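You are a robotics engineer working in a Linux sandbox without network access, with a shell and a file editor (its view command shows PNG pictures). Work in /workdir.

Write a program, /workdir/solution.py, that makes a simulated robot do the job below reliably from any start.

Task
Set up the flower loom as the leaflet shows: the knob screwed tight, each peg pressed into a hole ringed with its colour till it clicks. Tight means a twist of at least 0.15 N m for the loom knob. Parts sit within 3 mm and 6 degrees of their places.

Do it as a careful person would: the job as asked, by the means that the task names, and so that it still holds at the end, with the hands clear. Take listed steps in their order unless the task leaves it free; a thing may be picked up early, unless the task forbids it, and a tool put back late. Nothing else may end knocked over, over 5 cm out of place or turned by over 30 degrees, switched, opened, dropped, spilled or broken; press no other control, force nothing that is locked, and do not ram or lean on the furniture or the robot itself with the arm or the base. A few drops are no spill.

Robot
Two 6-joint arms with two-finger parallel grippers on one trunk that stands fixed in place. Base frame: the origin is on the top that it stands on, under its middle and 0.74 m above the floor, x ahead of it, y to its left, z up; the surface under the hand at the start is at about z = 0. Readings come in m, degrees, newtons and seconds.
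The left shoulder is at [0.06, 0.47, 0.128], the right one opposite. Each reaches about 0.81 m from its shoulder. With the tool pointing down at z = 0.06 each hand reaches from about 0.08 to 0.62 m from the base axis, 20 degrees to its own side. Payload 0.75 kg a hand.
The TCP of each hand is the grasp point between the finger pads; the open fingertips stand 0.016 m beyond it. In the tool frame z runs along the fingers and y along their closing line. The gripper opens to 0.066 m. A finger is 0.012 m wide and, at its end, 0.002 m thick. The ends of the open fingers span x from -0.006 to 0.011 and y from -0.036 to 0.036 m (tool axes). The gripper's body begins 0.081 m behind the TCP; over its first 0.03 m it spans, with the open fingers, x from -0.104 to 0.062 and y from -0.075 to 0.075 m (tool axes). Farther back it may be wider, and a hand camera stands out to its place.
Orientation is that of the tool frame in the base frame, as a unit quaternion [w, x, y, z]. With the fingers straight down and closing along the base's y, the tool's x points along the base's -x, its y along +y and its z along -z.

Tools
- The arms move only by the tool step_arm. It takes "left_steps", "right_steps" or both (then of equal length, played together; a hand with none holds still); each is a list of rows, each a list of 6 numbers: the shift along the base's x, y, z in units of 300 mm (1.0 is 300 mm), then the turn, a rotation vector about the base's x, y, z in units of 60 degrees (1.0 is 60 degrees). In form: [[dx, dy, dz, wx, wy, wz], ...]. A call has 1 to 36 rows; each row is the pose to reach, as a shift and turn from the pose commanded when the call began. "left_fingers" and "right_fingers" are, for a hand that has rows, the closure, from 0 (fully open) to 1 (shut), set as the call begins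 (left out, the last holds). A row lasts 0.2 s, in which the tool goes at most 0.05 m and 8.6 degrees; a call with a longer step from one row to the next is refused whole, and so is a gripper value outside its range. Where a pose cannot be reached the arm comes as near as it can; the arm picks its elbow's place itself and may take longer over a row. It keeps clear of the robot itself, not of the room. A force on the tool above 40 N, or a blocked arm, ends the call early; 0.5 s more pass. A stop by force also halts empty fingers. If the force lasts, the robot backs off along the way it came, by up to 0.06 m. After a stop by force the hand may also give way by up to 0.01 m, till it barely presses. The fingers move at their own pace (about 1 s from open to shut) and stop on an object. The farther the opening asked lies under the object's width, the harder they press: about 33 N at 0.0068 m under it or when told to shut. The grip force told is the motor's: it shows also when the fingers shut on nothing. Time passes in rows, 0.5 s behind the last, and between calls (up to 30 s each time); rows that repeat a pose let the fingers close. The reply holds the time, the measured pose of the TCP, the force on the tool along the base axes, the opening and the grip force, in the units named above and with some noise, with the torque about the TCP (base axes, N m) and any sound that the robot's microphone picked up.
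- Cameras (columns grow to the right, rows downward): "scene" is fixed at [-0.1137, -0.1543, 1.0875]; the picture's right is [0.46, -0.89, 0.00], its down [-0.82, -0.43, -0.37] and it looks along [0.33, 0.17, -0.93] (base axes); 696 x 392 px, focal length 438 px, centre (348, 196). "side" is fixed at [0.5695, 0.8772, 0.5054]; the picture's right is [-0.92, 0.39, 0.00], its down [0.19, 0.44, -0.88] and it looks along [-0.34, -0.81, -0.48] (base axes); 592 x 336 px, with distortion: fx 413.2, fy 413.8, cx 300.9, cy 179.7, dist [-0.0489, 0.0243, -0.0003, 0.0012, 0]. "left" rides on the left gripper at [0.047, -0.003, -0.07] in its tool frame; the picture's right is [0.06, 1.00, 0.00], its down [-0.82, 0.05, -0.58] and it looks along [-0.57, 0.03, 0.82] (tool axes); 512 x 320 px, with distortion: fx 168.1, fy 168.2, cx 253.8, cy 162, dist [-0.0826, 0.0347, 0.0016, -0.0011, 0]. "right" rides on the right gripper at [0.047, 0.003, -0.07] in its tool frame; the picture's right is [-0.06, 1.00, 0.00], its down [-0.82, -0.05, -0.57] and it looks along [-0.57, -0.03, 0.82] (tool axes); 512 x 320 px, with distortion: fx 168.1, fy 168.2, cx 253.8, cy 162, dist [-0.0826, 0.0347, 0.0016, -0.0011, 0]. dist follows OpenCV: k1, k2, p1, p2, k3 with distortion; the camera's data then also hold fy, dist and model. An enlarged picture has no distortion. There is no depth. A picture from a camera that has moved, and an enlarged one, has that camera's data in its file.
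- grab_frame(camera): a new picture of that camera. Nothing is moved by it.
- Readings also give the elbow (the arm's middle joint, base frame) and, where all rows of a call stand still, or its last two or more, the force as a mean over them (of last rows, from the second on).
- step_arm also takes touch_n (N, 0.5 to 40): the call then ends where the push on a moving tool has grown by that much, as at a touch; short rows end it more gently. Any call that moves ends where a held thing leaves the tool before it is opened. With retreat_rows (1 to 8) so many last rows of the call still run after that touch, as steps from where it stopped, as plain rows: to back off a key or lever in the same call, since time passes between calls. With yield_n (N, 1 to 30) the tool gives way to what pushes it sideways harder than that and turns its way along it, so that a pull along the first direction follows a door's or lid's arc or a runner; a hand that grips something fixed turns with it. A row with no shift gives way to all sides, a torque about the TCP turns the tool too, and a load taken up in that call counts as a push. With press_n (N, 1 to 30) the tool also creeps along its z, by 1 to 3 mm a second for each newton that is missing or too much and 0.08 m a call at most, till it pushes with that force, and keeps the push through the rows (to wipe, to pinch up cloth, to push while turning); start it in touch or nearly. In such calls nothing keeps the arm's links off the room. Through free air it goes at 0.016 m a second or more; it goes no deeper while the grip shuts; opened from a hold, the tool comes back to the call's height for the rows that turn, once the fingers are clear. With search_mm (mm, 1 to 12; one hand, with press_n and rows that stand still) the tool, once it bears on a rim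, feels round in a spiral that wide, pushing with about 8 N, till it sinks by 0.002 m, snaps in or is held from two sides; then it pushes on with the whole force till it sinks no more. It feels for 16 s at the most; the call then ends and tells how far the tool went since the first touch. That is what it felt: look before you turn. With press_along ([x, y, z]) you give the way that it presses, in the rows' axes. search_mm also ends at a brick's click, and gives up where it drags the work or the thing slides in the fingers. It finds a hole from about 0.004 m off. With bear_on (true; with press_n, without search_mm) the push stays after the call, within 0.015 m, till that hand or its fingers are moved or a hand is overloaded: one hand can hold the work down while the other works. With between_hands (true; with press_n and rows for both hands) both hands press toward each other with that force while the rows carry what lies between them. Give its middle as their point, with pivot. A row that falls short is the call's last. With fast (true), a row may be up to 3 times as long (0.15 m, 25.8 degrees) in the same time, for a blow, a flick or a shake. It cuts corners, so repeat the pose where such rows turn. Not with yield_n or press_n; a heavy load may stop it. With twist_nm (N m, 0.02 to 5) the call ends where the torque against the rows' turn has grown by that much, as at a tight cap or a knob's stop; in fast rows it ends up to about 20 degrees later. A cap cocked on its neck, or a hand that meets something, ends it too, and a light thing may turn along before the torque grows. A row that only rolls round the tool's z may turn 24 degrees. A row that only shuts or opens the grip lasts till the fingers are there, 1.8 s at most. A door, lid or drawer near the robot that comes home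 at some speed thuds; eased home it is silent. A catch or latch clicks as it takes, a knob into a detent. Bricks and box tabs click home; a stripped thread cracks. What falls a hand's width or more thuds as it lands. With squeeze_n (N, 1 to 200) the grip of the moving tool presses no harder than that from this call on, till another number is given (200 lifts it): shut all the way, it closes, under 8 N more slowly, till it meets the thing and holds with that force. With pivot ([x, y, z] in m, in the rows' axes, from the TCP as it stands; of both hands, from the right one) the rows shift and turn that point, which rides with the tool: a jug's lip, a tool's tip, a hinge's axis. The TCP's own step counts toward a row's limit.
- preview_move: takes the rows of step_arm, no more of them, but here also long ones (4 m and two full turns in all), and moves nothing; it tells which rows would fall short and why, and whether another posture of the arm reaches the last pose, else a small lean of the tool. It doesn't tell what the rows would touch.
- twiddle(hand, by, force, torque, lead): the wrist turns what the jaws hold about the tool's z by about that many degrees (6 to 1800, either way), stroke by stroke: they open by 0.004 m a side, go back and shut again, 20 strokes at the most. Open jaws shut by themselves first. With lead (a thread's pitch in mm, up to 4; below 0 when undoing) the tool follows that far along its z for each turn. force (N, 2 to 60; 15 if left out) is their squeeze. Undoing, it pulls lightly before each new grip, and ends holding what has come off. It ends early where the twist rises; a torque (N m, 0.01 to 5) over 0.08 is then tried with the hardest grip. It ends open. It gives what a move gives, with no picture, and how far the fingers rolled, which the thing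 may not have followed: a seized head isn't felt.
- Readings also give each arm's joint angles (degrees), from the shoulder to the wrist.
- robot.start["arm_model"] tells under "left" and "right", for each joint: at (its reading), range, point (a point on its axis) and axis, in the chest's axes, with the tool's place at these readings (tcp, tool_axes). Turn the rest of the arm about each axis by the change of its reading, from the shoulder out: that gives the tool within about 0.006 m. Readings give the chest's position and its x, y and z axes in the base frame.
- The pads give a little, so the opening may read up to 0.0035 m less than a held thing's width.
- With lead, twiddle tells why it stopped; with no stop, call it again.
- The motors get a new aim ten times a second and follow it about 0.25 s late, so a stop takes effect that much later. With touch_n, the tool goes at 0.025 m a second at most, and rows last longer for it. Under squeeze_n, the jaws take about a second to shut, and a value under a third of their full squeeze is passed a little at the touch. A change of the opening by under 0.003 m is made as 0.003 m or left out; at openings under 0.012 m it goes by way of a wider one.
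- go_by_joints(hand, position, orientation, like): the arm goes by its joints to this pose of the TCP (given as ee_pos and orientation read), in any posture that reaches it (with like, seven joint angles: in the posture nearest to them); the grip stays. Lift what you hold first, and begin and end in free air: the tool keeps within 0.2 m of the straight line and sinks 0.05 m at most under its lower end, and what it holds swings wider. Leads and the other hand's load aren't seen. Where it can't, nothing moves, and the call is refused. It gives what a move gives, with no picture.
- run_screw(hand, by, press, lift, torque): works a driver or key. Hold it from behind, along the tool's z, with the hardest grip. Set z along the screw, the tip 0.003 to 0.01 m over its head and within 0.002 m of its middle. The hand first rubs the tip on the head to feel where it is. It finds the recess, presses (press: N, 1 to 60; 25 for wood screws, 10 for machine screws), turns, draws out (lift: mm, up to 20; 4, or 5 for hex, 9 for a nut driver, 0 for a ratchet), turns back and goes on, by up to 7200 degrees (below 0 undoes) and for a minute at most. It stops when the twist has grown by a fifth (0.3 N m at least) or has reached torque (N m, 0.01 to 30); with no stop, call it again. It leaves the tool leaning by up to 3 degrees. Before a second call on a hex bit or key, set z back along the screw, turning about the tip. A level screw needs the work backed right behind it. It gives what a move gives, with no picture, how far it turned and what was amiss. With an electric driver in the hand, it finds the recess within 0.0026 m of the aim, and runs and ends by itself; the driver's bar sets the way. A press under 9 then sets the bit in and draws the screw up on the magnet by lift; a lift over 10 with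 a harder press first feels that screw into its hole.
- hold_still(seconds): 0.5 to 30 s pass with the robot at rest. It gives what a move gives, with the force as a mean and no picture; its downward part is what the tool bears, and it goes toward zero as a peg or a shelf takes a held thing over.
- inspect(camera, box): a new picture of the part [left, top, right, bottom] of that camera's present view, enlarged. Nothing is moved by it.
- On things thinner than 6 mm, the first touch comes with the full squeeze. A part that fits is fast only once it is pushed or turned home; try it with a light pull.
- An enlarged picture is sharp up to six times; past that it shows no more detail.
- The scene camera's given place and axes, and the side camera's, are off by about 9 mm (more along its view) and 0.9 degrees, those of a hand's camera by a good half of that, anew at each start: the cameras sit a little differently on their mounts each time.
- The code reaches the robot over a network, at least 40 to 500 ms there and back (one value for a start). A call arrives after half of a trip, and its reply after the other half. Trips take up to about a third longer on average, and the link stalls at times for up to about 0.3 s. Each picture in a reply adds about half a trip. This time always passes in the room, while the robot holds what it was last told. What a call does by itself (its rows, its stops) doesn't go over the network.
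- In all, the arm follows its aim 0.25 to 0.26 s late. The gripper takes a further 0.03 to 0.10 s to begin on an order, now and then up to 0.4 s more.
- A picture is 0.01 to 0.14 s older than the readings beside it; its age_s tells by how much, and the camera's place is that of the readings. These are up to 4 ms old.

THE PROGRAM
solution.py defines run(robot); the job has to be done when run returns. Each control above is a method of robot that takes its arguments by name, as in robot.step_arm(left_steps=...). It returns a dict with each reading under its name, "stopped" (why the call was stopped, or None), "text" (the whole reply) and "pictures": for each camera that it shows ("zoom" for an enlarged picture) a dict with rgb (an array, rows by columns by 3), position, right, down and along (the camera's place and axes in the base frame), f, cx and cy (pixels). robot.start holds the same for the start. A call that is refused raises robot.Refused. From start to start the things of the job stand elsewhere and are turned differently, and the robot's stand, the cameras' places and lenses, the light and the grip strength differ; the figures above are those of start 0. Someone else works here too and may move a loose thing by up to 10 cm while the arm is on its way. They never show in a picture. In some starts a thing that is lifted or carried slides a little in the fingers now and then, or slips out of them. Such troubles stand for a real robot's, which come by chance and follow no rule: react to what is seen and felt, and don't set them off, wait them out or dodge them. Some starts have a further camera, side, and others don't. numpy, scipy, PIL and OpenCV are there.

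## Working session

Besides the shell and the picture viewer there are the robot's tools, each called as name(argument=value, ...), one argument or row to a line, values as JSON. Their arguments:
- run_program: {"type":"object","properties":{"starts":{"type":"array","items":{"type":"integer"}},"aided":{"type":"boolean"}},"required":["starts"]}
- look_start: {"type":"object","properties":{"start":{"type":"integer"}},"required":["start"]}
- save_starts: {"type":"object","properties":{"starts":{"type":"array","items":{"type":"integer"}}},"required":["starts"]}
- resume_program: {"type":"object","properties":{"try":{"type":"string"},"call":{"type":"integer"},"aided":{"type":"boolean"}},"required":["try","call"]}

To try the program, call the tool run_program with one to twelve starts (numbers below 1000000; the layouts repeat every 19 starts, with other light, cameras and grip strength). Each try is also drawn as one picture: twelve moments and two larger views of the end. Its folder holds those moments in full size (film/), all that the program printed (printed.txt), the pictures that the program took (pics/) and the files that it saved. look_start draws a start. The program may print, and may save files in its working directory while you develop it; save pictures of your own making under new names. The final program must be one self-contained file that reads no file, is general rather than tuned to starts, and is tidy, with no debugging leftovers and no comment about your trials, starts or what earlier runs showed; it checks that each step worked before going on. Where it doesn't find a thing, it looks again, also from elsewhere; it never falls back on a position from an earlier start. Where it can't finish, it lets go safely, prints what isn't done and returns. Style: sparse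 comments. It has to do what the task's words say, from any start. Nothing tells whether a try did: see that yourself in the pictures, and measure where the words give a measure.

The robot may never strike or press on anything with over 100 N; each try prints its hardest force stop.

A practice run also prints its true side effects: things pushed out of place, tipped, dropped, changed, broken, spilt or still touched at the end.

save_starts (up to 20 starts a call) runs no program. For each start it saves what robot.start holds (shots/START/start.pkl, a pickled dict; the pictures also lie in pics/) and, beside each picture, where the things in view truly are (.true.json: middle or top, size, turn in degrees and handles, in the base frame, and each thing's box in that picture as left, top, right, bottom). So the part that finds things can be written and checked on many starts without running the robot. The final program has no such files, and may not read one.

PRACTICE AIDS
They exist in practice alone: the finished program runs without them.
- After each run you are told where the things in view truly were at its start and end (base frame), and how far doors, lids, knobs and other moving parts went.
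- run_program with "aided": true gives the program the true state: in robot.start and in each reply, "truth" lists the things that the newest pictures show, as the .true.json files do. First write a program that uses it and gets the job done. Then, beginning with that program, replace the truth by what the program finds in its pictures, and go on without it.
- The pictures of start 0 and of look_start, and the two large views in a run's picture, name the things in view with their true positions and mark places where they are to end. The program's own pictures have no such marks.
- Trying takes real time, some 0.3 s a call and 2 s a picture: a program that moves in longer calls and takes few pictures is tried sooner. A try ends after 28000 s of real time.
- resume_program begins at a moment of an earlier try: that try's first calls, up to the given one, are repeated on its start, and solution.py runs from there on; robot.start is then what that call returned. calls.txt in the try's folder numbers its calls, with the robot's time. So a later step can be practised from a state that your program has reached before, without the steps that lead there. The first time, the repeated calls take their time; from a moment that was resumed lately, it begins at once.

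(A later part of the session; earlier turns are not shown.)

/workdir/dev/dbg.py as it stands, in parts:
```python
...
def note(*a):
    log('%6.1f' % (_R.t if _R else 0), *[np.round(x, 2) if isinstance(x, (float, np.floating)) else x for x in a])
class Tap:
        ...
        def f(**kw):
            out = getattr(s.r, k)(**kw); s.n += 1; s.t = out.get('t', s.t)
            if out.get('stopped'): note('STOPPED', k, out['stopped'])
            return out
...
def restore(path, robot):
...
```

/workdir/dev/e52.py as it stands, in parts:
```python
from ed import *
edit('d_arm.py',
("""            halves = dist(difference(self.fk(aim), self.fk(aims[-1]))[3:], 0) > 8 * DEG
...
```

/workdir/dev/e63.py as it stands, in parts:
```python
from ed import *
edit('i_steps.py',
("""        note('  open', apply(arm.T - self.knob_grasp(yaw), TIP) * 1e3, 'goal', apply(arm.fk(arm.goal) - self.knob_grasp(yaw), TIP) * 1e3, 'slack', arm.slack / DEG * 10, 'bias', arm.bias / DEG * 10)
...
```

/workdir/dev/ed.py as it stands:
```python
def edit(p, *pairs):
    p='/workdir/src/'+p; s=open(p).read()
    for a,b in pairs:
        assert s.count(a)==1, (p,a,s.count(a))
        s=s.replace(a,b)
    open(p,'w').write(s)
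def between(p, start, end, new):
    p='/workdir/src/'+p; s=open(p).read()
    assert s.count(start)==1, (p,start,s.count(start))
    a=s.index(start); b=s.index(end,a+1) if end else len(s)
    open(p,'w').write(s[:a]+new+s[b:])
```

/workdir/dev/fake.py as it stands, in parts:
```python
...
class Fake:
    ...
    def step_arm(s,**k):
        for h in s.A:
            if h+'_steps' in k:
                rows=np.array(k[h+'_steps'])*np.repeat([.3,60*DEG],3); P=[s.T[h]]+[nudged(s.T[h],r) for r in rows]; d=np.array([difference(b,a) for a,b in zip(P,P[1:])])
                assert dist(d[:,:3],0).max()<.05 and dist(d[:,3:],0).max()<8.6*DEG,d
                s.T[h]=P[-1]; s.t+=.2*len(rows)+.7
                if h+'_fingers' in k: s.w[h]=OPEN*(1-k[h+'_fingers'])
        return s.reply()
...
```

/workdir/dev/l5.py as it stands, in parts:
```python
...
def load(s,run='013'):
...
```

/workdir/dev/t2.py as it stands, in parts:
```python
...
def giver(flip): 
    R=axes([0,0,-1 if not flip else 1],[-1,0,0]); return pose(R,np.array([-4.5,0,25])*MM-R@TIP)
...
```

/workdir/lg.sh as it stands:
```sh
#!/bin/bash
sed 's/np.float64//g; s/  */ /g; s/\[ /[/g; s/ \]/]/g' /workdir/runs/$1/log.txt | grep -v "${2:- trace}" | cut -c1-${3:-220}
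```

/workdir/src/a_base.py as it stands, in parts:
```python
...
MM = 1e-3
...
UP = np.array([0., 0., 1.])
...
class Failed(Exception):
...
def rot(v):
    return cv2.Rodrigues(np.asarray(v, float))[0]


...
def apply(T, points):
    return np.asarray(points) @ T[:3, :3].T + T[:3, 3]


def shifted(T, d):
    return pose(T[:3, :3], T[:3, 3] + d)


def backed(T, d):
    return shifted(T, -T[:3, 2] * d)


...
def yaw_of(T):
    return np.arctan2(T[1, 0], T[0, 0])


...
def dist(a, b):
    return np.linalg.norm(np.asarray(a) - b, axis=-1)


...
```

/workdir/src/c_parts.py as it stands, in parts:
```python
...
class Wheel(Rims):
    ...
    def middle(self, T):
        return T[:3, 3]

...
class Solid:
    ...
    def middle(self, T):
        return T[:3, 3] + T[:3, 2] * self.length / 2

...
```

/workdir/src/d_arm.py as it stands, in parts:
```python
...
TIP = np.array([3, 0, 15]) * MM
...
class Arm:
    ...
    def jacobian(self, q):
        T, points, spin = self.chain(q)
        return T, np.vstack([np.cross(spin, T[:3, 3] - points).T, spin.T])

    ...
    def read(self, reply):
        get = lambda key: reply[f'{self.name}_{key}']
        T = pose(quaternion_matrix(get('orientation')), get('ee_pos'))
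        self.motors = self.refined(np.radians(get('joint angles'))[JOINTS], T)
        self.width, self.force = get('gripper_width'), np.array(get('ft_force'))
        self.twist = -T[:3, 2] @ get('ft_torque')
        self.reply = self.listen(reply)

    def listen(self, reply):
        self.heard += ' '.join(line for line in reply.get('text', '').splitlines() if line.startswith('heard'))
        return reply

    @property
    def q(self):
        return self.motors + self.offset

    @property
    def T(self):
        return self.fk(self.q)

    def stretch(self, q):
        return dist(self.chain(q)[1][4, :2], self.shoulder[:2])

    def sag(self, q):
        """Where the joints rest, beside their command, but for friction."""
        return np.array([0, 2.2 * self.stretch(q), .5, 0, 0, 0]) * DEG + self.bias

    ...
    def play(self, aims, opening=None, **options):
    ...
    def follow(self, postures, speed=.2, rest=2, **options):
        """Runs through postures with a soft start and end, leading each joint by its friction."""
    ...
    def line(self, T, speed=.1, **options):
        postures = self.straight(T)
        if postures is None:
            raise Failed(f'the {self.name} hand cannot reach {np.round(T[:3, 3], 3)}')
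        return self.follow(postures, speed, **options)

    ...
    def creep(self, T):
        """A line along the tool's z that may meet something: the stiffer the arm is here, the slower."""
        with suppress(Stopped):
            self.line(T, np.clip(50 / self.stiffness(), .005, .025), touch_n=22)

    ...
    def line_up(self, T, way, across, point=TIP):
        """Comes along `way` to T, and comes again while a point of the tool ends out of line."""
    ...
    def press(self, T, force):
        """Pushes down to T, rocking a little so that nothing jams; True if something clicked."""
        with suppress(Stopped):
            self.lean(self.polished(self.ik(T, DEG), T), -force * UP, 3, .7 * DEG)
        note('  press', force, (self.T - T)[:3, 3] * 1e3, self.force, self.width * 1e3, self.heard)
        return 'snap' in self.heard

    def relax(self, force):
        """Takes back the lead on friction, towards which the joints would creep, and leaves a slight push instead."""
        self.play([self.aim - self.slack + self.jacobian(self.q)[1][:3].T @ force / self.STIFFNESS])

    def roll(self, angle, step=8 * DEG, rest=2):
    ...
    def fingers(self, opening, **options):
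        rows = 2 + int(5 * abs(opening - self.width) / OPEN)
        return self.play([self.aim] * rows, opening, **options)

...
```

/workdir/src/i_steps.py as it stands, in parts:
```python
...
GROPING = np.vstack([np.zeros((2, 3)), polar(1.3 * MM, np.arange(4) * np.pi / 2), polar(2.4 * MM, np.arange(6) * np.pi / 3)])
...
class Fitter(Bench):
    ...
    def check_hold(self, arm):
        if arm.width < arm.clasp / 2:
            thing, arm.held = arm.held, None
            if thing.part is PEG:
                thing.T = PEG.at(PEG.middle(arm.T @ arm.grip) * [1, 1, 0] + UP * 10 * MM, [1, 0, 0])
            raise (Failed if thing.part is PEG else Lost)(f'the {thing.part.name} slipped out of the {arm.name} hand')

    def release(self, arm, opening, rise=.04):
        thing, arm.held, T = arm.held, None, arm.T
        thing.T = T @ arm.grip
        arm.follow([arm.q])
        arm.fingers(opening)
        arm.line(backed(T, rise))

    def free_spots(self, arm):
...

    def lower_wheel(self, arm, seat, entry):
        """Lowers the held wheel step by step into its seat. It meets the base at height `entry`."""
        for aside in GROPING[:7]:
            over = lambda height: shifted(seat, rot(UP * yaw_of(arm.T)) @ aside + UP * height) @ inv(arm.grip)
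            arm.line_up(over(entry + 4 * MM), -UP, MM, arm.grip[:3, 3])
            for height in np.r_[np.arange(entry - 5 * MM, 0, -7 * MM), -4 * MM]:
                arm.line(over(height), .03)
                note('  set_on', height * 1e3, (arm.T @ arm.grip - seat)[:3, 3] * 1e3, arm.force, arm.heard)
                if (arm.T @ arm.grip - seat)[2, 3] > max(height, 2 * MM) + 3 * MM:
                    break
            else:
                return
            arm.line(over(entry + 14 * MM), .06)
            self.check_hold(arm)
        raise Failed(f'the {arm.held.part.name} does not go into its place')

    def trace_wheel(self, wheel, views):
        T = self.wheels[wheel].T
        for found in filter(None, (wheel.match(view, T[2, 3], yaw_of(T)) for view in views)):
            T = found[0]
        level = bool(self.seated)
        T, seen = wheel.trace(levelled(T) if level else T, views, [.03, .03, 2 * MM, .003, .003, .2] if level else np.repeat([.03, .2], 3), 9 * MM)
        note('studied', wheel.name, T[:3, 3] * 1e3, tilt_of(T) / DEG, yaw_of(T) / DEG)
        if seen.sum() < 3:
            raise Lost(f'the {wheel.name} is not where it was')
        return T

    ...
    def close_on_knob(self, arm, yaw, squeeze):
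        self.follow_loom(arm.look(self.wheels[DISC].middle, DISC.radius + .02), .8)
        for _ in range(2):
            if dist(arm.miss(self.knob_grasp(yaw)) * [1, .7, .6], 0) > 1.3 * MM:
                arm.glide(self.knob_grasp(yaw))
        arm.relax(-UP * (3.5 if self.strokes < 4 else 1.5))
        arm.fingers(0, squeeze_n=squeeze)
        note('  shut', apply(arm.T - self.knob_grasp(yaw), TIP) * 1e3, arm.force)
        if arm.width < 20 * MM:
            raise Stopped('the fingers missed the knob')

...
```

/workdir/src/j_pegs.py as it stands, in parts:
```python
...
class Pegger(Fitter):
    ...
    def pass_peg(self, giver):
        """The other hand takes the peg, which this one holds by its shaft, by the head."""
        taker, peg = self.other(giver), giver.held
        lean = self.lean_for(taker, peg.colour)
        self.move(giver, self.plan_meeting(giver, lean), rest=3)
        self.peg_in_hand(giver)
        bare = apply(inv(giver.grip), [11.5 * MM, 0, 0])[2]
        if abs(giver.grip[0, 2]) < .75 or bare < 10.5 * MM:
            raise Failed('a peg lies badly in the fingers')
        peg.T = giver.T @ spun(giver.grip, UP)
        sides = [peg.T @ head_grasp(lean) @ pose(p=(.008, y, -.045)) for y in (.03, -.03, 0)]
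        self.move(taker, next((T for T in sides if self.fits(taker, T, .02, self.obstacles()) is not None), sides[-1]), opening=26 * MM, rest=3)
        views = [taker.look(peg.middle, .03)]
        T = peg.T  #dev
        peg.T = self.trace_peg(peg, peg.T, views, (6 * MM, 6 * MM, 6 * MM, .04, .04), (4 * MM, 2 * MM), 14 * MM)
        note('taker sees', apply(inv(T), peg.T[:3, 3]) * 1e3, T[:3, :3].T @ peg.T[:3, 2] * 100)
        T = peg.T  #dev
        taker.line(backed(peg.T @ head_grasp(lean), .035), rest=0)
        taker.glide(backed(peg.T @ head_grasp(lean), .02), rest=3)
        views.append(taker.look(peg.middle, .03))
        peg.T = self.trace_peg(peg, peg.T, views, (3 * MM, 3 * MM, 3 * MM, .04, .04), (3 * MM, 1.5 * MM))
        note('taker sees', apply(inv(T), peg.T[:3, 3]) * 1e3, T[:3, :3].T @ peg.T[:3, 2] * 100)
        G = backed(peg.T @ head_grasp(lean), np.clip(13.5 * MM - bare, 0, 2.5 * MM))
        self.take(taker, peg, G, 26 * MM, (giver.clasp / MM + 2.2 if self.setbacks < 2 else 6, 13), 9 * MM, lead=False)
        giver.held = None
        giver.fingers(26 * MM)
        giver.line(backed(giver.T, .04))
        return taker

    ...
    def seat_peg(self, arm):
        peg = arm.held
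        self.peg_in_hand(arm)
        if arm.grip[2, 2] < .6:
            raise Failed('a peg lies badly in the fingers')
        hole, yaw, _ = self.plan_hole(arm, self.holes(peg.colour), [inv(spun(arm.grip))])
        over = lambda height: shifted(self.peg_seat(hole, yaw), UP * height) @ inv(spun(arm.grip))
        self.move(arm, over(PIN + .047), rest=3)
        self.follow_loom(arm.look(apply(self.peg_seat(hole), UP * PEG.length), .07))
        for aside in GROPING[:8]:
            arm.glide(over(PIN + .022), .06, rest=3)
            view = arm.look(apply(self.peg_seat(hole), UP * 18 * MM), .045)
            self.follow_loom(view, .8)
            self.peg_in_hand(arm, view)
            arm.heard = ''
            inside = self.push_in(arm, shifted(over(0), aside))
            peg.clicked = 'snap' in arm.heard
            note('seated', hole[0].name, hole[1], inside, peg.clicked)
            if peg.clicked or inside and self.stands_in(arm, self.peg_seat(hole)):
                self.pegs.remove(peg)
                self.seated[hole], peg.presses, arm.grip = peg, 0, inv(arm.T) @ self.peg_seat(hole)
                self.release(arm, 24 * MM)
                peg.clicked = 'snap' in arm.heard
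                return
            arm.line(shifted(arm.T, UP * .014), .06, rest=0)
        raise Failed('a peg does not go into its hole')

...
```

```bash
cd /workdir/dev; cat > t61.py <<'EOF'
from off import *
for run,p,c in [('050_start62',(.314,.029),(.341,-.004)),('050_start48',(.322,.021),(.349,-.013))]:
    J=restore(f'/workdir/runs/{run}/check_the_pegs.pkl',None)
    o=J.base[:2,3]
    print(run,[(h[0].name,h[1],pg.colour) for h,pg in J.seated.items() if dist(pg.middle[:2]-o+c,p)<.01])
EOF
python3 t61.py; cd ..; ./lg.sh 050_start62 | awk '$1>1020 && $1<1066' | cut -c1-150;  awk '$2>1045 && $2<1066' runs/050_start62/calls.txt | tr '\n' ';'; echo; ./lg.sh 050_start62 | awk '/ at [0-9-]/{printf "%s ",$3} /seated/{printf "| "}'; echo; ./lg.sh 050_start48 | awk '/feel/{s=$0} / press [0-9]| at /{s=s"\n"$0} /seated disc 1/{print s; print}' | cut -c1-130; python3 -c "
import json;d=json.load(open('/workdir/shots/0/pics/'+[f for f in __import__('os').listdir('/workdir/shots/0/pics') if f.endswith('scene.true.json')][0]));print(str(d)[:700])"
```

```text
050_start62 [('disc', np.int64(1), 'red')]
050_start48 [('disc', np.int64(1), 'red')]
1024.1 taker sees [-0.9 0. 4.1] [-3.8 1.4 99.9]
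1027.6 taker sees [-0.7 -0.4 1.1] [0.5 0.3 100.]
1033.0 take peg [1.4 0.2 -0.2] width 10.2 [0.4 0.1 -0.1]
1036.5 peg in hand left [2.6 0. 7.6] [25.9 -0.1 96.6] -> [2.3 0.1 8.] [25.7 -0.3 96.6] across 0.13
1040.2 follow [0.7 1.2 -2.8 0.3 -0.1 1.]
1042.5 follow [0.2 0.1 0.3 0.1 -0.1 0.1]
1042.5 peg in hand left [2.4 0.1 7.6] [25.7 -0.3 96.6] -> [1.8 0.1 8.8] [26.1 0. 96.5] across 0.11
1049.2 feel [-0.5 -0.6 7.8] [-0.1 -0.7 4.9] 
1051.7 press 2 [-0.6 0.1 -1.] [-2.2 3.6 3.3] 10.6 
1051.7 at 3.78
1054.6 press 4 [-0.6 0.9 -1.3] [-0.2 1. 5.3] 10.2 heard: snap
1057.1 press 7 [-0.3 0.9 -0.6] [1.8 -3. 13.1] 10.2 heard: snap
1057.1 seated disc 1 True True
1061.5 saved red2 call 536
1061.5 STEP press in red peg 3
528 1045.8 s step_arm;529 1047.5 s step_arm;530 1049.2 s step_arm;531 1051.7 s step_arm;532 1054.6 s step_arm;533 1057.1 s step_arm;534 1058.4 s step_arm;535 1059.8 s step_arm;536 1061.5 s step_arm;537 1065.0 s step_arm;538 1065.2 s inspect;
4.75 3.02 | 4.16 | 6.06 4.8 | 2.33 | 4.16 2.97 | 3.78 | | 4.87 | 3.99 | 4.62 2.84 | | 5.26 3.76 | 4.71 | 4.24 2.74 0.87 | 5.33 3.81 | 5.08 | 4.79 | | 
1198.5 feel [-0.6 0.8 6.2] [-3.8 6.2 1.7] 
1201.2 press 2 [-0.3 0.2 0.7] [0.7 -1.9 6.] 10.6 
1201.2 at 3.85
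1203.8 press 4 [-0.3 0.7 0.2] [-0.1 1.8 6.5] 10.6 
1203.8 at 1.1
1206.5 press 7 [-0.5 0.8 -0.4] [4.1 -7.8 14.2] 10.6 heard: snap
1208.9 press 7 [-0.6 1.1 -0.5] [4.3 -8. 13.] 10.6 heard: snap
1208.9 seated disc 1 True True
{'time_s': 0.0, 'things': [{'name': 'loom base', 'centre': [0.306, 0.009, 0.035], 'size': [0.196, 0.196, 0.07], 'yaw': -107.0, 'tilt': 0, 'foot_top_z': [0.0, 0.07], 'box': [322, 141, 426, 239]}, {'name': 'loom ring', 'centre': [0.418, 0.292, 0.013], 'size': [0.176, 0.176, 0.014], 'yaw': 171.0, 'tilt': 0, 'foot_top_z': [0.006, 0.02], 'box': [272, 93, 334, 142]}, {'name': 'loom disc', 'centre': [0.4, -0.213, 0.021], 'size': [0.112, 0.112, 0.03], 'yaw': -15.0, 'tilt': 0, 'foot_top_z': [0.006, 0.036], 'box': [443, 176, 486, 217]}, {'name': 'loom knob', 'centre': [0.462, -0.316, 0.016], 'size': [0.028, 0.028, 0.02], 'yaw': 44.0, 'tilt': 0, 'foot_top_z': [0.006, 0.026], 'box': [510, 188, 517, 197]
```

```bash
cd /workdir; cat > solution.py <<'EOF'
import numpy as np
def show(tag, r):
    t = r.get('truth'); things = t if isinstance(t, list) else t.get('things', t) if t else []
    print(tag, r.get('left_ee_pos'), r.get('left_gripper_width'), [(x['centre'], x.get('tilt'), x.get('foot_top_z')) for x in things if 'peg' in x['name'] and abs(x['centre'][0]-.314)<.012 and abs(x['centre'][1]-.029)<.012])
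def step(robot, dz, n=4, **k):
    r = robot.step_arm(left_steps=[[0, 0, dz / .3 * (i + 1) / n, 0, 0, 0] for i in range(n)] + [[0, 0, dz / .3, 0, 0, 0]] * 3, **k)
    print('  ', r['left_ee_pos'], r['left_gripper_width'], r['left_ft_force'], [l for l in r['text'].splitlines() if l.startswith('heard')])
def run(robot):
    show('held', robot.grab_frame(camera='left'))
    step(robot, -.004); show('pushed 4 more', robot.grab_frame(camera='left'))
    step(robot, -.004); show('pushed 8 more', robot.grab_frame(camera='left'))
    for k in range(7):
        step(robot, .008); show('up %d' % k, robot.grab_frame(camera='left'))
EOF
```

```text
(no output)
```

resume_program(
  try="050_start62",
  call=533,
  aided=true,
)

```text
start 62: the program ran to its end; ended at 1078 s after 19 calls; force stops 0; side effects: flower loom peg inner1 is still touched; picture: runs/051_start62/film.png
truly, at the start (base frame, m): loom base middle [0.341, -0.008, 0.035], turned 62.0 degrees; loom ring middle [0.41, 0.351, 0.013], turned -2.0 degrees; loom disc middle [0.375, -0.25, 0.021], turned 97.0 degrees; loom knob middle [0.416, -0.401, 0.014], turned -75.0 degrees; loom peg middle [0.155, -0.195, 0.006], turned 119.0 degrees; loom peg middle [0.249, 0.279, 0.024], turned -88.0 degrees; loom peg middle [0.115, 0.351, 0.006], turned 8.0 degrees; loom peg middle [0.479, -0.262, 0.012], turned -111.0 degrees; loom peg middle [0.27, 0.207, 0.006], turned 172.0 degrees; loom peg middle [0.303, -0.348, 0.012], turned 179.0 degrees; loom peg middle [0.267, -0.217, 0.012], turned -10.0 degrees; loom peg middle [0.267, 0.396, 0.012], turned -9.0 degrees; loom peg middle [0.159, 0.239, 0.006], turned -24.0 degrees; loom peg middle [0.242, -0.183, 0.01], turned -165.0 degrees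; loom peg middle [0.291, 0.415, 0.012], turned -125.0 degrees; loom peg middle [0.092, -0.283, 0.006], turned -77.0 degrees
truly, at the end (base frame, m): loom base middle [0.336, 0.004, 0.035], turned 60.0 degrees; loom ring middle [0.336, 0.003, 0.035], turned -30.0 degrees; loom disc middle [0.336, 0.004, 0.043], turned 150.0 degrees; loom knob middle [0.336, 0.004, 0.068], turned -7.0 degrees; loom peg middle [0.155, -0.195, 0.006], turned 119.0 degrees; loom peg middle [0.25, 0.279, 0.024], turned -88.0 degrees; loom peg middle [0.115, 0.351, 0.006], turned 8.0 degrees; loom peg middle [0.48, -0.263, 0.012], turned -110.0 degrees; loom peg middle [0.27, 0.207, 0.006], turned 172.0 degrees; loom peg middle [0.303, -0.35, 0.012], turned 179.0 degrees; loom peg middle [0.266, -0.219, 0.012], turned 170.0 degrees; loom peg middle [0.267, 0.396, 0.012], turned -9.0 degrees; loom peg middle [0.379, -0.002, 0.055], turned 107.0 degrees; loom peg middle [0.311, 0.037, 0.076], turned -111.0 degrees; loom peg middle [0.331, -0.039, 0.055], turned 82.0 degrees; loom peg middle [0.092, -0.283, 0.006], turned -77.0 degrees
held None None [([0.314, 0.03, 0.055], 2, [0.031, 0.079])]
   [0.3162, 0.0286, 0.0782] 0.0102 [2.7, -4.5, 16.6] []
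pushed 4 more None None [([0.315, 0.03, 0.055], 0, [0.031, 0.079])]
   [0.3163, 0.0279, 0.0778] 0.0102 [-0.1, 0.0, 19.8] []
pushed 8 more None None [([0.315, 0.029, 0.055], 1, [0.031, 0.079])]
   [0.316, 0.0289, 0.0781] 0.0102 [-1.5, 2.6, 10.1] []
up 0 None None [([0.315, 0.03, 0.055], 1, [0.031, 0.079])]
   [0.3149, 0.0313, 0.0782] 0.0102 [0.8, -1.1, 0.5] []
up 1 None None [([0.314, 0.031, 0.055], 4, [0.031, 0.079])]
   [0.313, 0.0348, 0.0784] 0.0102 [-2.1, 4.0, -3.4] []
up 2 None None [([0.312, 0.035, 0.055], 4, [0.031, 0.079])]
   [0.3111, 0.0382, 0.0786] 0.0102 [-2.4, 4.1, -7.5] []
up 3 None None [([0.31, 0.039, 0.056], 3, [0.031, 0.08])]
   [0.3111, 0.0385, 0.083] 0.0102 [-0.9, 2.2, -6.6] []
up 4 None None [([0.309, 0.039, 0.06], 3, [0.036, 0.084])]
   [0.3119, 0.0371, 0.0909] 0.0102 [1.3, -0.6, -5.5] ['heard: pop']
up 5 None None [([0.31, 0.038, 0.068], 3, [0.044, 0.092])]
   [0.3121, 0.0366, 0.0993] 0.0102 [0.6, -1.5, -5.6] []
up 6 None None [([0.311, 0.037, 0.076], 3, [0.052, 0.1])]
```

```bash
cd /workdir; cat > solution.py <<'EOF'
def show(tag, r):
    t = r.get('truth'); things = t if isinstance(t, list) else t.get('things', t) if t else []
    print(tag, [(x['centre'], x.get('tilt'), x.get('foot_top_z')) for x in things if 'peg' in x['name'] and x['centre'][2] > .04])
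def run(robot):
    show('now', robot.grab_frame(camera='left'))
    robot.hold_still(seconds=30)
    show('later', robot.grab_frame(camera='left'))
EOF
```

```text
(no output)
```

resume_program(
  try="050_start62",
  call=536,
  aided=true,
)

```text
start 62: the program ran to its end; ended at 1093 s after 3 calls; force stops 0; side effects: none; picture: runs/052_start62/film.png
truly, at the start (base frame, m): loom base middle [0.341, -0.008, 0.035], turned 62.0 degrees; loom ring middle [0.41, 0.351, 0.013], turned -2.0 degrees; loom disc middle [0.375, -0.25, 0.021], turned 97.0 degrees; loom knob middle [0.416, -0.401, 0.014], turned -75.0 degrees; loom peg middle [0.155, -0.195, 0.006], turned 119.0 degrees; loom peg middle [0.249, 0.279, 0.024], turned -88.0 degrees; loom peg middle [0.115, 0.351, 0.006], turned 8.0 degrees; loom peg middle [0.479, -0.262, 0.012], turned -111.0 degrees; loom peg middle [0.27, 0.207, 0.006], turned 172.0 degrees; loom peg middle [0.303, -0.348, 0.012], turned 179.0 degrees; loom peg middle [0.267, -0.217, 0.012], turned -10.0 degrees; loom peg middle [0.267, 0.396, 0.012], turned -9.0 degrees; loom peg middle [0.159, 0.239, 0.006], turned -24.0 degrees; loom peg middle [0.242, -0.183, 0.01], turned -165.0 degrees; loom peg middle [0.291, 0.415, 0.012], turned -125.0 degrees; loom peg middle [0.092, -0.283, 0.006], turned -77.0 degrees
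truly, at the end (base frame, m): loom base middle [0.341, -0.004, 0.035], turned 61.0 degrees; loom ring middle [0.341, -0.004, 0.035], turned -29.0 degrees; loom disc middle [0.342, -0.004, 0.043], turned 151.0 degrees; loom knob middle [0.341, -0.004, 0.068], turned -6.0 degrees; loom peg middle [0.155, -0.195, 0.006], turned 119.0 degrees; loom peg middle [0.25, 0.279, 0.024], turned -88.0 degrees; loom peg middle [0.115, 0.351, 0.006], turned 8.0 degrees; loom peg middle [0.48, -0.263, 0.012], turned -110.0 degrees; loom peg middle [0.27, 0.207, 0.006], turned 172.0 degrees; loom peg middle [0.303, -0.35, 0.012], turned 179.0 degrees; loom peg middle [0.266, -0.219, 0.012], turned 170.0 degrees; loom peg middle [0.267, 0.396, 0.012], turned -9.0 degrees; loom peg middle [0.384, -0.009, 0.055], turned 108.0 degrees; loom peg middle [0.315, 0.03, 0.057], turned -109.0 degrees; loom peg middle [0.337, -0.047, 0.055], turned 83.0 degrees; loom peg middle [0.092, -0.283, 0.006], turned -77.0 degrees
now [([0.384, -0.009, 0.055], 0, [0.031, 0.079]), ([0.315, 0.03, 0.057], 1, [0.033, 0.081]), ([0.337, -0.047, 0.055], 0, [0.031, 0.079])]
later [([0.384, -0.009, 0.055], 0, [0.031, 0.079]), ([0.315, 0.03, 0.057], 1, [0.033, 0.081]), ([0.337, -0.047, 0.055], 0, [0.031, 0.079])]
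```

```bash
cd /workdir/dev && cat > e64.py <<'EOF'
from ed import *
edit('d_arm.py',
('''    def relax(self, force):
        """Takes back the lead on friction, towards which the joints would creep, and leaves a slight push instead."""
        self.play([self.aim - self.slack + self.jacobian(self.q)[1][:3].T @ force / self.STIFFNESS])
''', '''    def relax(self, q, force):
        """Commands q with a slight push down instead of the lead on friction, towards which the joints would creep."""
        self.play([q - self.offset - self.sag(q) - self.jacobian(q)[1][2] * force / self.STIFFNESS] * 2)
'''),
("""        return 'snap' in self.heard
""", """        return self.clicked
"""),
("""    @property
    def q(self):
""", """    @property
    def clicked(self):
        return self.heard.rfind('snap') > self.heard.rfind('pop')

    @property
    def q(self):
"""))
edit('i_steps.py',
("arm.relax(-UP * (3.5 if self.strokes < 4 else 1.5))", "arm.relax(arm.goal, 3.5 if self.strokes < 4 else 1.5)"),
("        arm.follow([arm.q])\n", "        arm.relax(arm.q, 1.5)\n"),
("        arm.fingers(opening)\n        arm.line(backed(T, rise))", "        arm.fingers(opening)\n        note('  released', apply(inv(T) @ arm.T, TIP) * 1e3 - TIP * 1e3, arm.heard)\n        arm.line(backed(T, rise))"))
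between('i_steps.py', "    def lower_wheel(", "    def trace_wheel(", '''    def lower_wheel(self, arm, seat, entry):
        """Lowers the held wheel step by step into its seat. It meets the base at height `entry`."""
        height = lambda: (arm.T @ arm.grip - seat)[2, 3]
        for aside in GROPING[:7]:
            over = lambda level: shifted(seat, rot(UP * yaw_of(arm.T)) @ aside + UP * level) @ inv(arm.grip)
            arm.line_up(over(entry + 4 * MM), -UP, MM, arm.grip[:3, 3])
            for level in np.linspace(entry - 5 * MM, -4 * MM, round(entry / (4 * MM)) + 1):
                arm.line(over(level), .03)
                note('  set_on', level * 1e3, (arm.T @ arm.grip - seat)[:3, 3] * 1e3, arm.force, arm.heard)
                if height() > level + 6 * MM:
                    break
            if height() < 5 * MM:
                return
            arm.line(over(entry + 14 * MM), .06)
            self.check_hold(arm)
        raise Failed(f'the {arm.held.part.name} does not go into its place')

''')
s=open('/workdir/src/j_pegs.py').read()
s=s.replace("peg.clicked = 'snap' in arm.heard","peg.clicked = arm.clicked")
s=s.replace("(giver.clasp / MM + 2.2 if self.setbacks < 2 else 6, 13)","(min(giver.clasp / MM + 1.8, 9.5) if self.setbacks < 2 else 6, 13)")
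open('/workdir/src/j_pegs.py','w').write(s)
EOF
python3 e64.py; cd ..; grep -n "clicked" src/*.py | cut -c1-150; cat runs/04[1-8]_*/log.txt runs/050*/log.txt | grep -A1 -B4 "taker sees" | grep "take peg" | awk '{for(i=1;i<=NF;i++) if($i=="width") print $(i+1)}' | sort -n | uniq -c | awk '{printf "%s:%s ",$2,$1}'; ./build.sh dbg
```

```text
src/c_parts.py:220:        self.visits, self.tried, self.presses, self.clicked = 0, [], 0, False
src/c_parts.py:226:                self.visits, self.tried, self.presses, self.clicked = other.visits, other.tried, other.presses, other.clicked
src/d_arm.py:135:    def clicked(self):
src/d_arm.py:263:        """Pushes down to T, rocking a little so that nothing jams; True if something clicked."""
src/d_arm.py:267:        return self.clicked
src/j_pegs.py:283:            peg.clicked = arm.clicked
src/j_pegs.py:284:            note('seated', hole[0].name, hole[1], inside, peg.clicked)
src/j_pegs.py:285:            if peg.clicked or inside and self.stands_in(arm, self.peg_seat(hole)):
src/j_pegs.py:289:                peg.clicked = arm.clicked
src/j_pegs.py:310:        """Presses a peg that has not clicked yet with the shut fingertips."""
src/j_pegs.py:324:            clicked = arm.press(over(MM), force)
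src/j_pegs.py:326:            if clicked or not felt:
src/j_pegs.py:330:        peg.clicked = arm.clicked
src/j_pegs.py:331:        if not (peg.clicked or felt):
src/k_run.py:50:                      for k, (hole, peg) in enumerate(own) if not peg.clicked and peg.presses < presses]
7.3:6 7.4:25 7.5:68 7.6:146 7.7:108 7.8:61 7.9:7 8.0:12 8.1:7 8.2:2 8.3:3 8.4:3 8.8:3 9.0:3 9.2:1 9.3:1 9.5:2 9.7:1 9.8:3 9.9:1 10.0:3 10.1:4 10.2:13 10.3:21 10.4:75 10.5:96 10.6:165 10.7:44 10.8:22 10.9:2 22.4:1 23.6:1 24.3:1 24.4:1 2407 solution.py
```

run_program(
  starts=[39,40,41,42,44,45],
)

```text
start 39: the program ran to its end; ended at 1742 s after 782 calls; force stops 0; side effects: flower loom board a is still touched; picture: runs/053_start39/film.png
truly, at the start (base frame, m): loom base middle [0.293, -0.001, 0.035], turned 27.0 degrees; loom ring middle [0.413, 0.32, 0.013], turned -90.0 degrees; loom disc middle [0.421, -0.233, 0.021], turned -147.0 degrees; loom knob middle [0.24, -0.404, 0.013], turned -12.0 degrees; loom peg middle [0.147, -0.26, 0.006], turned 47.0 degrees; loom peg middle [0.285, 0.207, 0.01], turned -76.0 degrees; loom peg middle [0.202, 0.239, 0.006], turned 165.0 degrees; loom peg middle [0.491, -0.355, 0.012], turned 61.0 degrees; loom peg middle [0.24, 0.392, 0.032], turned -90.0 degrees; loom peg middle [0.255, -0.193, 0.012], turned 86.0 degrees; loom peg middle [0.5, -0.398, 0.01], turned -84.0 degrees; loom peg middle [0.297, 0.433, 0.009], turned 135.0 degrees; loom peg middle [0.087, 0.202, 0.006], turned -17.0 degrees; loom peg middle [0.326, -0.176, 0.008], turned 100.0 degrees; loom peg middle [0.258, 0.35, 0.03], turned 91.0 degrees; loom peg middle [0.199, -0.29, 0.006], turned 76.0 degrees
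truly, at the end (base frame, m): loom base middle [0.292, -0.003, 0.035], turned 27.0 degrees; loom ring middle [0.292, -0.003, 0.035], turned -153.0 degrees; loom disc middle [0.292, -0.003, 0.043], turned -152.0 degrees; loom knob middle [0.292, -0.003, 0.068], turned 5.0 degrees; loom peg middle [0.147, -0.26, 0.006], turned 47.0 degrees; loom peg middle [0.3, 0.164, 0.006], turned -84.0 degrees; loom peg middle [0.202, 0.239, 0.006], turned 165.0 degrees; loom peg middle [0.491, -0.355, 0.012], turned 61.0 degrees; loom peg middle [0.309, 0.346, 0.038], turned 42.0 degrees; loom peg middle [0.255, -0.193, 0.012], turned 86.0 degrees; loom peg middle [0.5, -0.398, 0.01], turned -84.0 degrees; loom peg middle [0.31, 0.472, 0.007], turned 24.0 degrees; loom peg middle [0.265, -0.036, 0.055], turned 74.0 degrees; loom peg middle [0.288, 0.04, 0.055], turned -52.0 degrees; loom peg middle [0.259, 0.025, 0.055], turned -155.0 degrees; loom peg middle [0.249, -0.006, 0.055], turned -38.0 degrees
Could not put on the ring this time: the ring is not where it was.
Could not press in red peg 1 this time: the left arm was stopped: stopped in row 22 (left hand): the arm was blocked (hand on something outside); the commanded pose is now the measured one.
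Could not press in red peg 1 this time: the fingers did not get to the peg.
Could not press in red peg 1 this time: the fingers did not get to the peg.
Could not press in red peg 4 this time: the fingers did not get to the peg.
Could not press in red peg 4 this time: the fingers did not get to the peg.
Could not press in red peg 4 this time: the fingers did not get to the peg.
Could not press in red peg 4 this time: the fingers did not get to the peg.

start 40: the program ran to its end; ended at 2001 s after 1119 calls; force stops 0; side effects: none; picture: runs/053_start40/film.png
truly, at the start (base frame, m): loom base middle [0.314, -0.023, 0.035], turned 109.0 degrees; loom ring middle [0.413, 0.27, 0.013], turned -90.0 degrees; loom disc middle [0.448, -0.255, 0.021], turned 125.0 degrees; loom knob middle [0.337, -0.34, 0.016], turned 47.0 degrees; loom peg middle [0.197, -0.293, 0.006], turned -166.0 degrees; loom peg middle [0.419, 0.41, 0.006], turned -81.0 degrees; loom peg middle [0.211, 0.257, 0.006], turned 177.0 degrees; loom peg middle [0.224, -0.439, 0.011], turned -112.0 degrees; loom peg middle [0.249, 0.213, 0.024], turned -89.0 degrees; loom peg middle [0.351, -0.4, 0.012], turned 48.0 degrees; loom peg middle [0.486, -0.422, 0.012], turned 48.0 degrees; loom peg middle [0.261, 0.254, 0.012], turned -171.0 degrees; loom peg middle [0.119, 0.16, 0.006], turned 90.0 degrees; loom peg middle [0.429, -0.452, 0.01], turned 31.0 degrees; loom peg middle [0.466, 0.157, 0.006], turned -178.0 degrees; loom peg middle [0.141, -0.305, 0.006], turned 106.0 degrees
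truly, at the end (base frame, m): loom base middle [0.311, -0.027, 0.035], turned 109.0 degrees; loom ring middle [0.311, -0.027, 0.035], turned -161.0 degrees; loom disc middle [0.312, -0.027, 0.043], turned 108.0 degrees; loom knob middle [0.311, -0.027, 0.068], turned -116.0 degrees; loom peg middle [0.382, -0.003, 0.055], turned 110.0 degrees; loom peg middle [0.379, -0.06, 0.055], turned -46.0 degrees; loom peg middle [0.335, -0.098, 0.055], turned 73.0 degrees; loom peg middle [0.344, 0.04, 0.055], turned -48.0 degrees; loom peg middle [0.24, -0.051, 0.055], turned 10.0 degrees; loom peg middle [0.244, 0.006, 0.055], turned -56.0 degrees; loom peg middle [0.287, 0.044, 0.055], turned -97.0 degrees; loom peg middle [0.278, -0.094, 0.055], turned 28.0 degrees; loom peg middle [0.279, -0.055, 0.055], turned 27.0 degrees; loom peg middle [0.315, 0.016, 0.055], turned 146.0 degrees; loom peg middle [0.34, -0.059, 0.055], turned 46.0 degrees; loom peg middle [0.269, -0.024, 0.055], turned -62.0 degrees
Could not put on the disc this time: the disc does not go into its place.
The loom is set up.

start 41: the program ran to its end; ended at 1895 s after 1027 calls; force stops 0; side effects: none; picture: runs/053_start41/film.png
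truly, at the start (base frame, m): loom base middle [0.213, -0.037, 0.035], turned -7.0 degrees; loom ring middle [0.456, 0.326, 0.013], turned 128.0 degrees; loom disc middle [0.411, -0.275, 0.021], turned 177.0 degrees; loom knob middle [0.296, -0.227, 0.014], turned 179.0 degrees; loom peg middle [0.045, -0.162, 0.006], turned -32.0 degrees; loom peg middle [0.269, 0.213, 0.012], turned -6.0 degrees; loom peg middle [0.079, 0.187, 0.006], turned 91.0 degrees; loom peg middle [0.396, -0.447, 0.01], turned -14.0 degrees; loom peg middle [0.246, 0.376, 0.012], turned -86.0 degrees; loom peg middle [0.415, -0.407, 0.012], turned 154.0 degrees; loom peg middle [0.264, -0.469, 0.006], turned -122.0 degrees; loom peg middle [0.164, 0.377, 0.006], turned -107.0 degrees; loom peg middle [0.124, 0.202, 0.006], turned 121.0 degrees; loom peg middle [0.465, -0.41, 0.01], turned -59.0 degrees; loom peg middle [0.242, 0.215, 0.032], turned -91.0 degrees; loom peg middle [0.069, -0.239, 0.006], turned -149.0 degrees
truly, at the end (base frame, m): loom base middle [0.212, -0.038, 0.035], turned -7.0 degrees; loom ring middle [0.212, -0.038, 0.035], turned 82.0 degrees; loom disc middle [0.212, -0.037, 0.043], turned -98.0 degrees; loom knob middle [0.212, -0.038, 0.068], turned 171.0 degrees; loom peg middle [0.138, -0.028, 0.055], turned -82.0 degrees; loom peg middle [0.152, -0.083, 0.055], turned 91.0 degrees; loom peg middle [0.286, -0.048, 0.055], turned 73.0 degrees; loom peg middle [0.271, 0.008, 0.055], turned -51.0 degrees; loom peg middle [0.202, -0.112, 0.055], turned 56.0 degrees; loom peg middle [0.166, 0.022, 0.055], turned -22.0 degrees; loom peg middle [0.222, 0.037, 0.055], turned -58.0 degrees; loom peg middle [0.257, -0.098, 0.055], turned 50.0 degrees; loom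 peg middle [0.223, -0.079, 0.055], turned 76.0 degrees; loom peg middle [0.234, 0.0, 0.055], turned -57.0 degrees; loom peg middle [0.201, 0.004, 0.055], turned 16.0 degrees; loom peg middle [0.175, -0.016, 0.055], turned -88.0 degrees
The loom is set up.

start 42: the program ran to its end; ended at 2018 s after 995 calls; force stops 0; side effects: none; picture: runs/053_start42/film.png
truly, at the start (base frame, m): loom base middle [0.321, -0.025, 0.035], turned -85.0 degrees; loom ring middle [0.366, 0.355, 0.013], turned 68.0 degrees; loom disc middle [0.358, -0.229, 0.021], turned -4.0 degrees; loom knob middle [0.303, -0.452, 0.014], turned 152.0 degrees; loom peg middle [0.129, -0.219, 0.006], turned -129.0 degrees; loom peg middle [0.35, 0.215, 0.012], turned -162.0 degrees; loom peg middle [0.158, 0.28, 0.008], turned 144.0 degrees; loom peg middle [0.191, -0.191, 0.006], turned 114.0 degrees; loom peg middle [0.215, 0.296, 0.012], turned 6.0 degrees; loom peg middle [0.304, -0.372, 0.012], turned 117.0 degrees; loom peg middle [0.263, -0.419, 0.012], turned 38.0 degrees; loom peg middle [0.299, 0.215, 0.012], turned -14.0 degrees; loom peg middle [0.01, 0.249, 0.006], turned 168.0 degrees; loom peg middle [0.237, -0.457, 0.008], turned -133.0 degrees; loom peg middle [0.251, 0.195, 0.01], turned -52.0 degrees; loom peg middle [0.004, -0.302, 0.006], turned 105.0 degrees
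truly, at the end (base frame, m): loom base middle [0.32, -0.025, 0.035], turned -86.0 degrees; loom ring middle [0.32, -0.025, 0.035], turned 4.0 degrees; loom disc middle [0.32, -0.025, 0.043], turned 4.0 degrees; loom knob middle [0.32, -0.025, 0.068], turned -141.0 degrees; loom peg middle [0.395, -0.019, 0.055], turned -66.0 degrees; loom peg middle [0.271, -0.081, 0.055], turned 49.0 degrees; loom peg middle [0.245, -0.03, 0.055], turned 103.0 degrees; loom peg middle [0.369, 0.032, 0.055], turned -55.0 degrees; loom peg middle [0.325, -0.1, 0.055], turned 66.0 degrees; loom peg middle [0.263, 0.024, 0.055], turned -65.0 degrees; loom peg middle [0.315, 0.05, 0.055], turned -95.0 degrees; loom peg middle [0.377, -0.074, 0.055], turned 64.0 degrees; loom peg middle [0.359, -0.006, 0.055], turned 91.0 degrees; loom peg middle [0.334, 0.016, 0.055], turned -85.0 degrees; loom peg middle [0.339, -0.064, 0.055], turned 27.0 degrees; loom peg middle [0.307, -0.066, 0.055], turned -75.0 degrees
The loom is set up.

start 44: the program ran to its end; ended at 1879 s after 994 calls; force stops 0; side effects: none; picture: runs/053_start44/film.png
truly, at the start (base frame, m): loom base middle [0.241, -0.004, 0.035], turned 172.0 degrees; loom ring middle [0.449, 0.403, 0.013], turned 119.0 degrees; loom disc middle [0.445, -0.204, 0.021], turned 22.0 degrees; loom knob middle [0.463, -0.34, 0.016], turned -114.0 degrees; loom peg middle [0.105, -0.231, 0.006], turned -69.0 degrees; loom peg middle [0.209, 0.392, 0.006], turned 169.0 degrees; loom peg middle [0.117, 0.24, 0.006], turned -67.0 degrees; loom peg middle [0.342, -0.292, 0.012], turned 86.0 degrees; loom peg middle [0.378, 0.21, 0.01], turned -78.0 degrees; loom peg middle [0.39, -0.3, 0.012], turned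 1.0 degrees; loom peg middle [0.328, -0.349, 0.012], turned 63.0 degrees; loom peg middle [0.364, 0.247, 0.012], turned -56.0 degrees; loom peg middle [0.224, 0.145, 0.006], turned 88.0 degrees; loom peg middle [0.393, -0.356, 0.012], turned 147.0 degrees; loom peg middle [0.312, 0.283, 0.012], turned 3.0 degrees; loom peg middle [0.173, -0.207, 0.006], turned 26.0 degrees
truly, at the end (base frame, m): loom base middle [0.241, -0.003, 0.035], turned 171.0 degrees; loom ring middle [0.241, -0.003, 0.035], turned 81.0 degrees; loom disc middle [0.241, -0.003, 0.043], turned 81.0 degrees; loom knob middle [0.241, -0.003, 0.068], turned -63.0 degrees; loom peg middle [0.166, 0.008, 0.055], turned -110.0 degrees; loom peg middle [0.285, -0.064, 0.055], turned 28.0 degrees; loom peg middle [0.315, -0.015, 0.055], turned 58.0 degrees; loom peg middle [0.196, 0.057, 0.055], turned -79.0 degrees; loom peg middle [0.229, -0.078, 0.055], turned 91.0 degrees; loom peg middle [0.301, 0.041, 0.055], turned -47.0 degrees; loom peg middle [0.252, 0.071, 0.055], turned -76.0 degrees; loom peg middle [0.18, -0.048, 0.055], turned 86.0 degrees; loom peg middle [0.199, -0.014, 0.055], turned -51.0 degrees; loom peg middle [0.204, 0.019, 0.055], turned -154.0 degrees; loom peg middle [0.251, -0.045, 0.055], turned 75.0 degrees; loom peg middle [0.263, 0.033, 0.055], turned -53.0 degrees
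The loom is set up.

start 45: the program ran to its end; ended at 2162 s after 937 calls; force stops 0; side effects: none; picture: runs/053_start45/film.png
truly, at the start (base frame, m): loom base middle [0.37, 0.012, 0.035], turned 36.0 degrees; loom ring middle [0.458, 0.348, 0.013], turned -84.0 degrees; loom disc middle [0.462, -0.309, 0.021], turned -70.0 degrees; loom knob middle [0.331, -0.421, 0.013], turned -146.0 degrees; loom peg middle [0.226, -0.201, 0.01], turned 24.0 degrees; loom peg middle [0.458, 0.203, 0.008], turned -49.0 degrees; loom peg middle [0.065, 0.22, 0.006], turned -88.0 degrees; loom peg middle [0.345, -0.262, 0.012], turned 18.0 degrees; loom peg middle [0.281, 0.22, 0.012], turned -77.0 degrees; loom peg middle [0.43, -0.418, 0.008], turned -85.0 degrees; loom peg middle [0.314, -0.244, 0.012], turned 13.0 degrees; loom peg middle [0.266, 0.384, 0.03], turned -45.0 degrees; loom peg middle [0.165, 0.214, 0.006], turned 118.0 degrees; loom peg middle [0.518, -0.407, 0.008], turned -64.0 degrees; loom peg middle [0.248, 0.224, 0.012], turned 115.0 degrees; loom peg middle [0.146, -0.269, 0.006], turned -134.0 degrees
truly, at the end (base frame, m): loom base middle [0.37, 0.012, 0.035], turned 36.0 degrees; loom ring middle [0.369, 0.012, 0.035], turned -144.0 degrees; loom disc middle [0.369, 0.012, 0.043], turned -54.0 degrees; loom knob middle [0.37, 0.012, 0.068], turned -80.0 degrees; loom peg middle [0.325, 0.073, 0.055], turned -22.0 degrees; loom peg middle [0.357, -0.062, 0.055], turned 65.0 degrees; loom peg middle [0.413, -0.049, 0.055], turned 52.0 degrees; loom peg middle [0.295, 0.024, 0.055], turned -32.0 degrees; loom peg middle [0.309, -0.032, 0.055], turned -157.0 degrees; loom peg middle [0.443, 0.0, 0.055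], turned 160.0 degrees; loom peg middle [0.43, 0.056, 0.055], turned -61.0 degrees; loom peg middle [0.381, 0.086, 0.055], turned 85.0 degrees; loom peg middle [0.406, -0.01, 0.055], turned 53.0 degrees; loom peg middle [0.359, 0.054, 0.055], turned -87.0 degrees; loom peg middle [0.347, -0.024, 0.055], turned 47.0 degrees; loom peg middle [0.411, 0.022, 0.055], turned -91.0 degrees
Could not press in purple peg 3 this time: no way for the right hand to [ 0.1 -0.1  0.1].
Could not press in purple peg 4 this time: no way for the right hand to [ 0.  -0.2  0.1].
The loom is set up.
```

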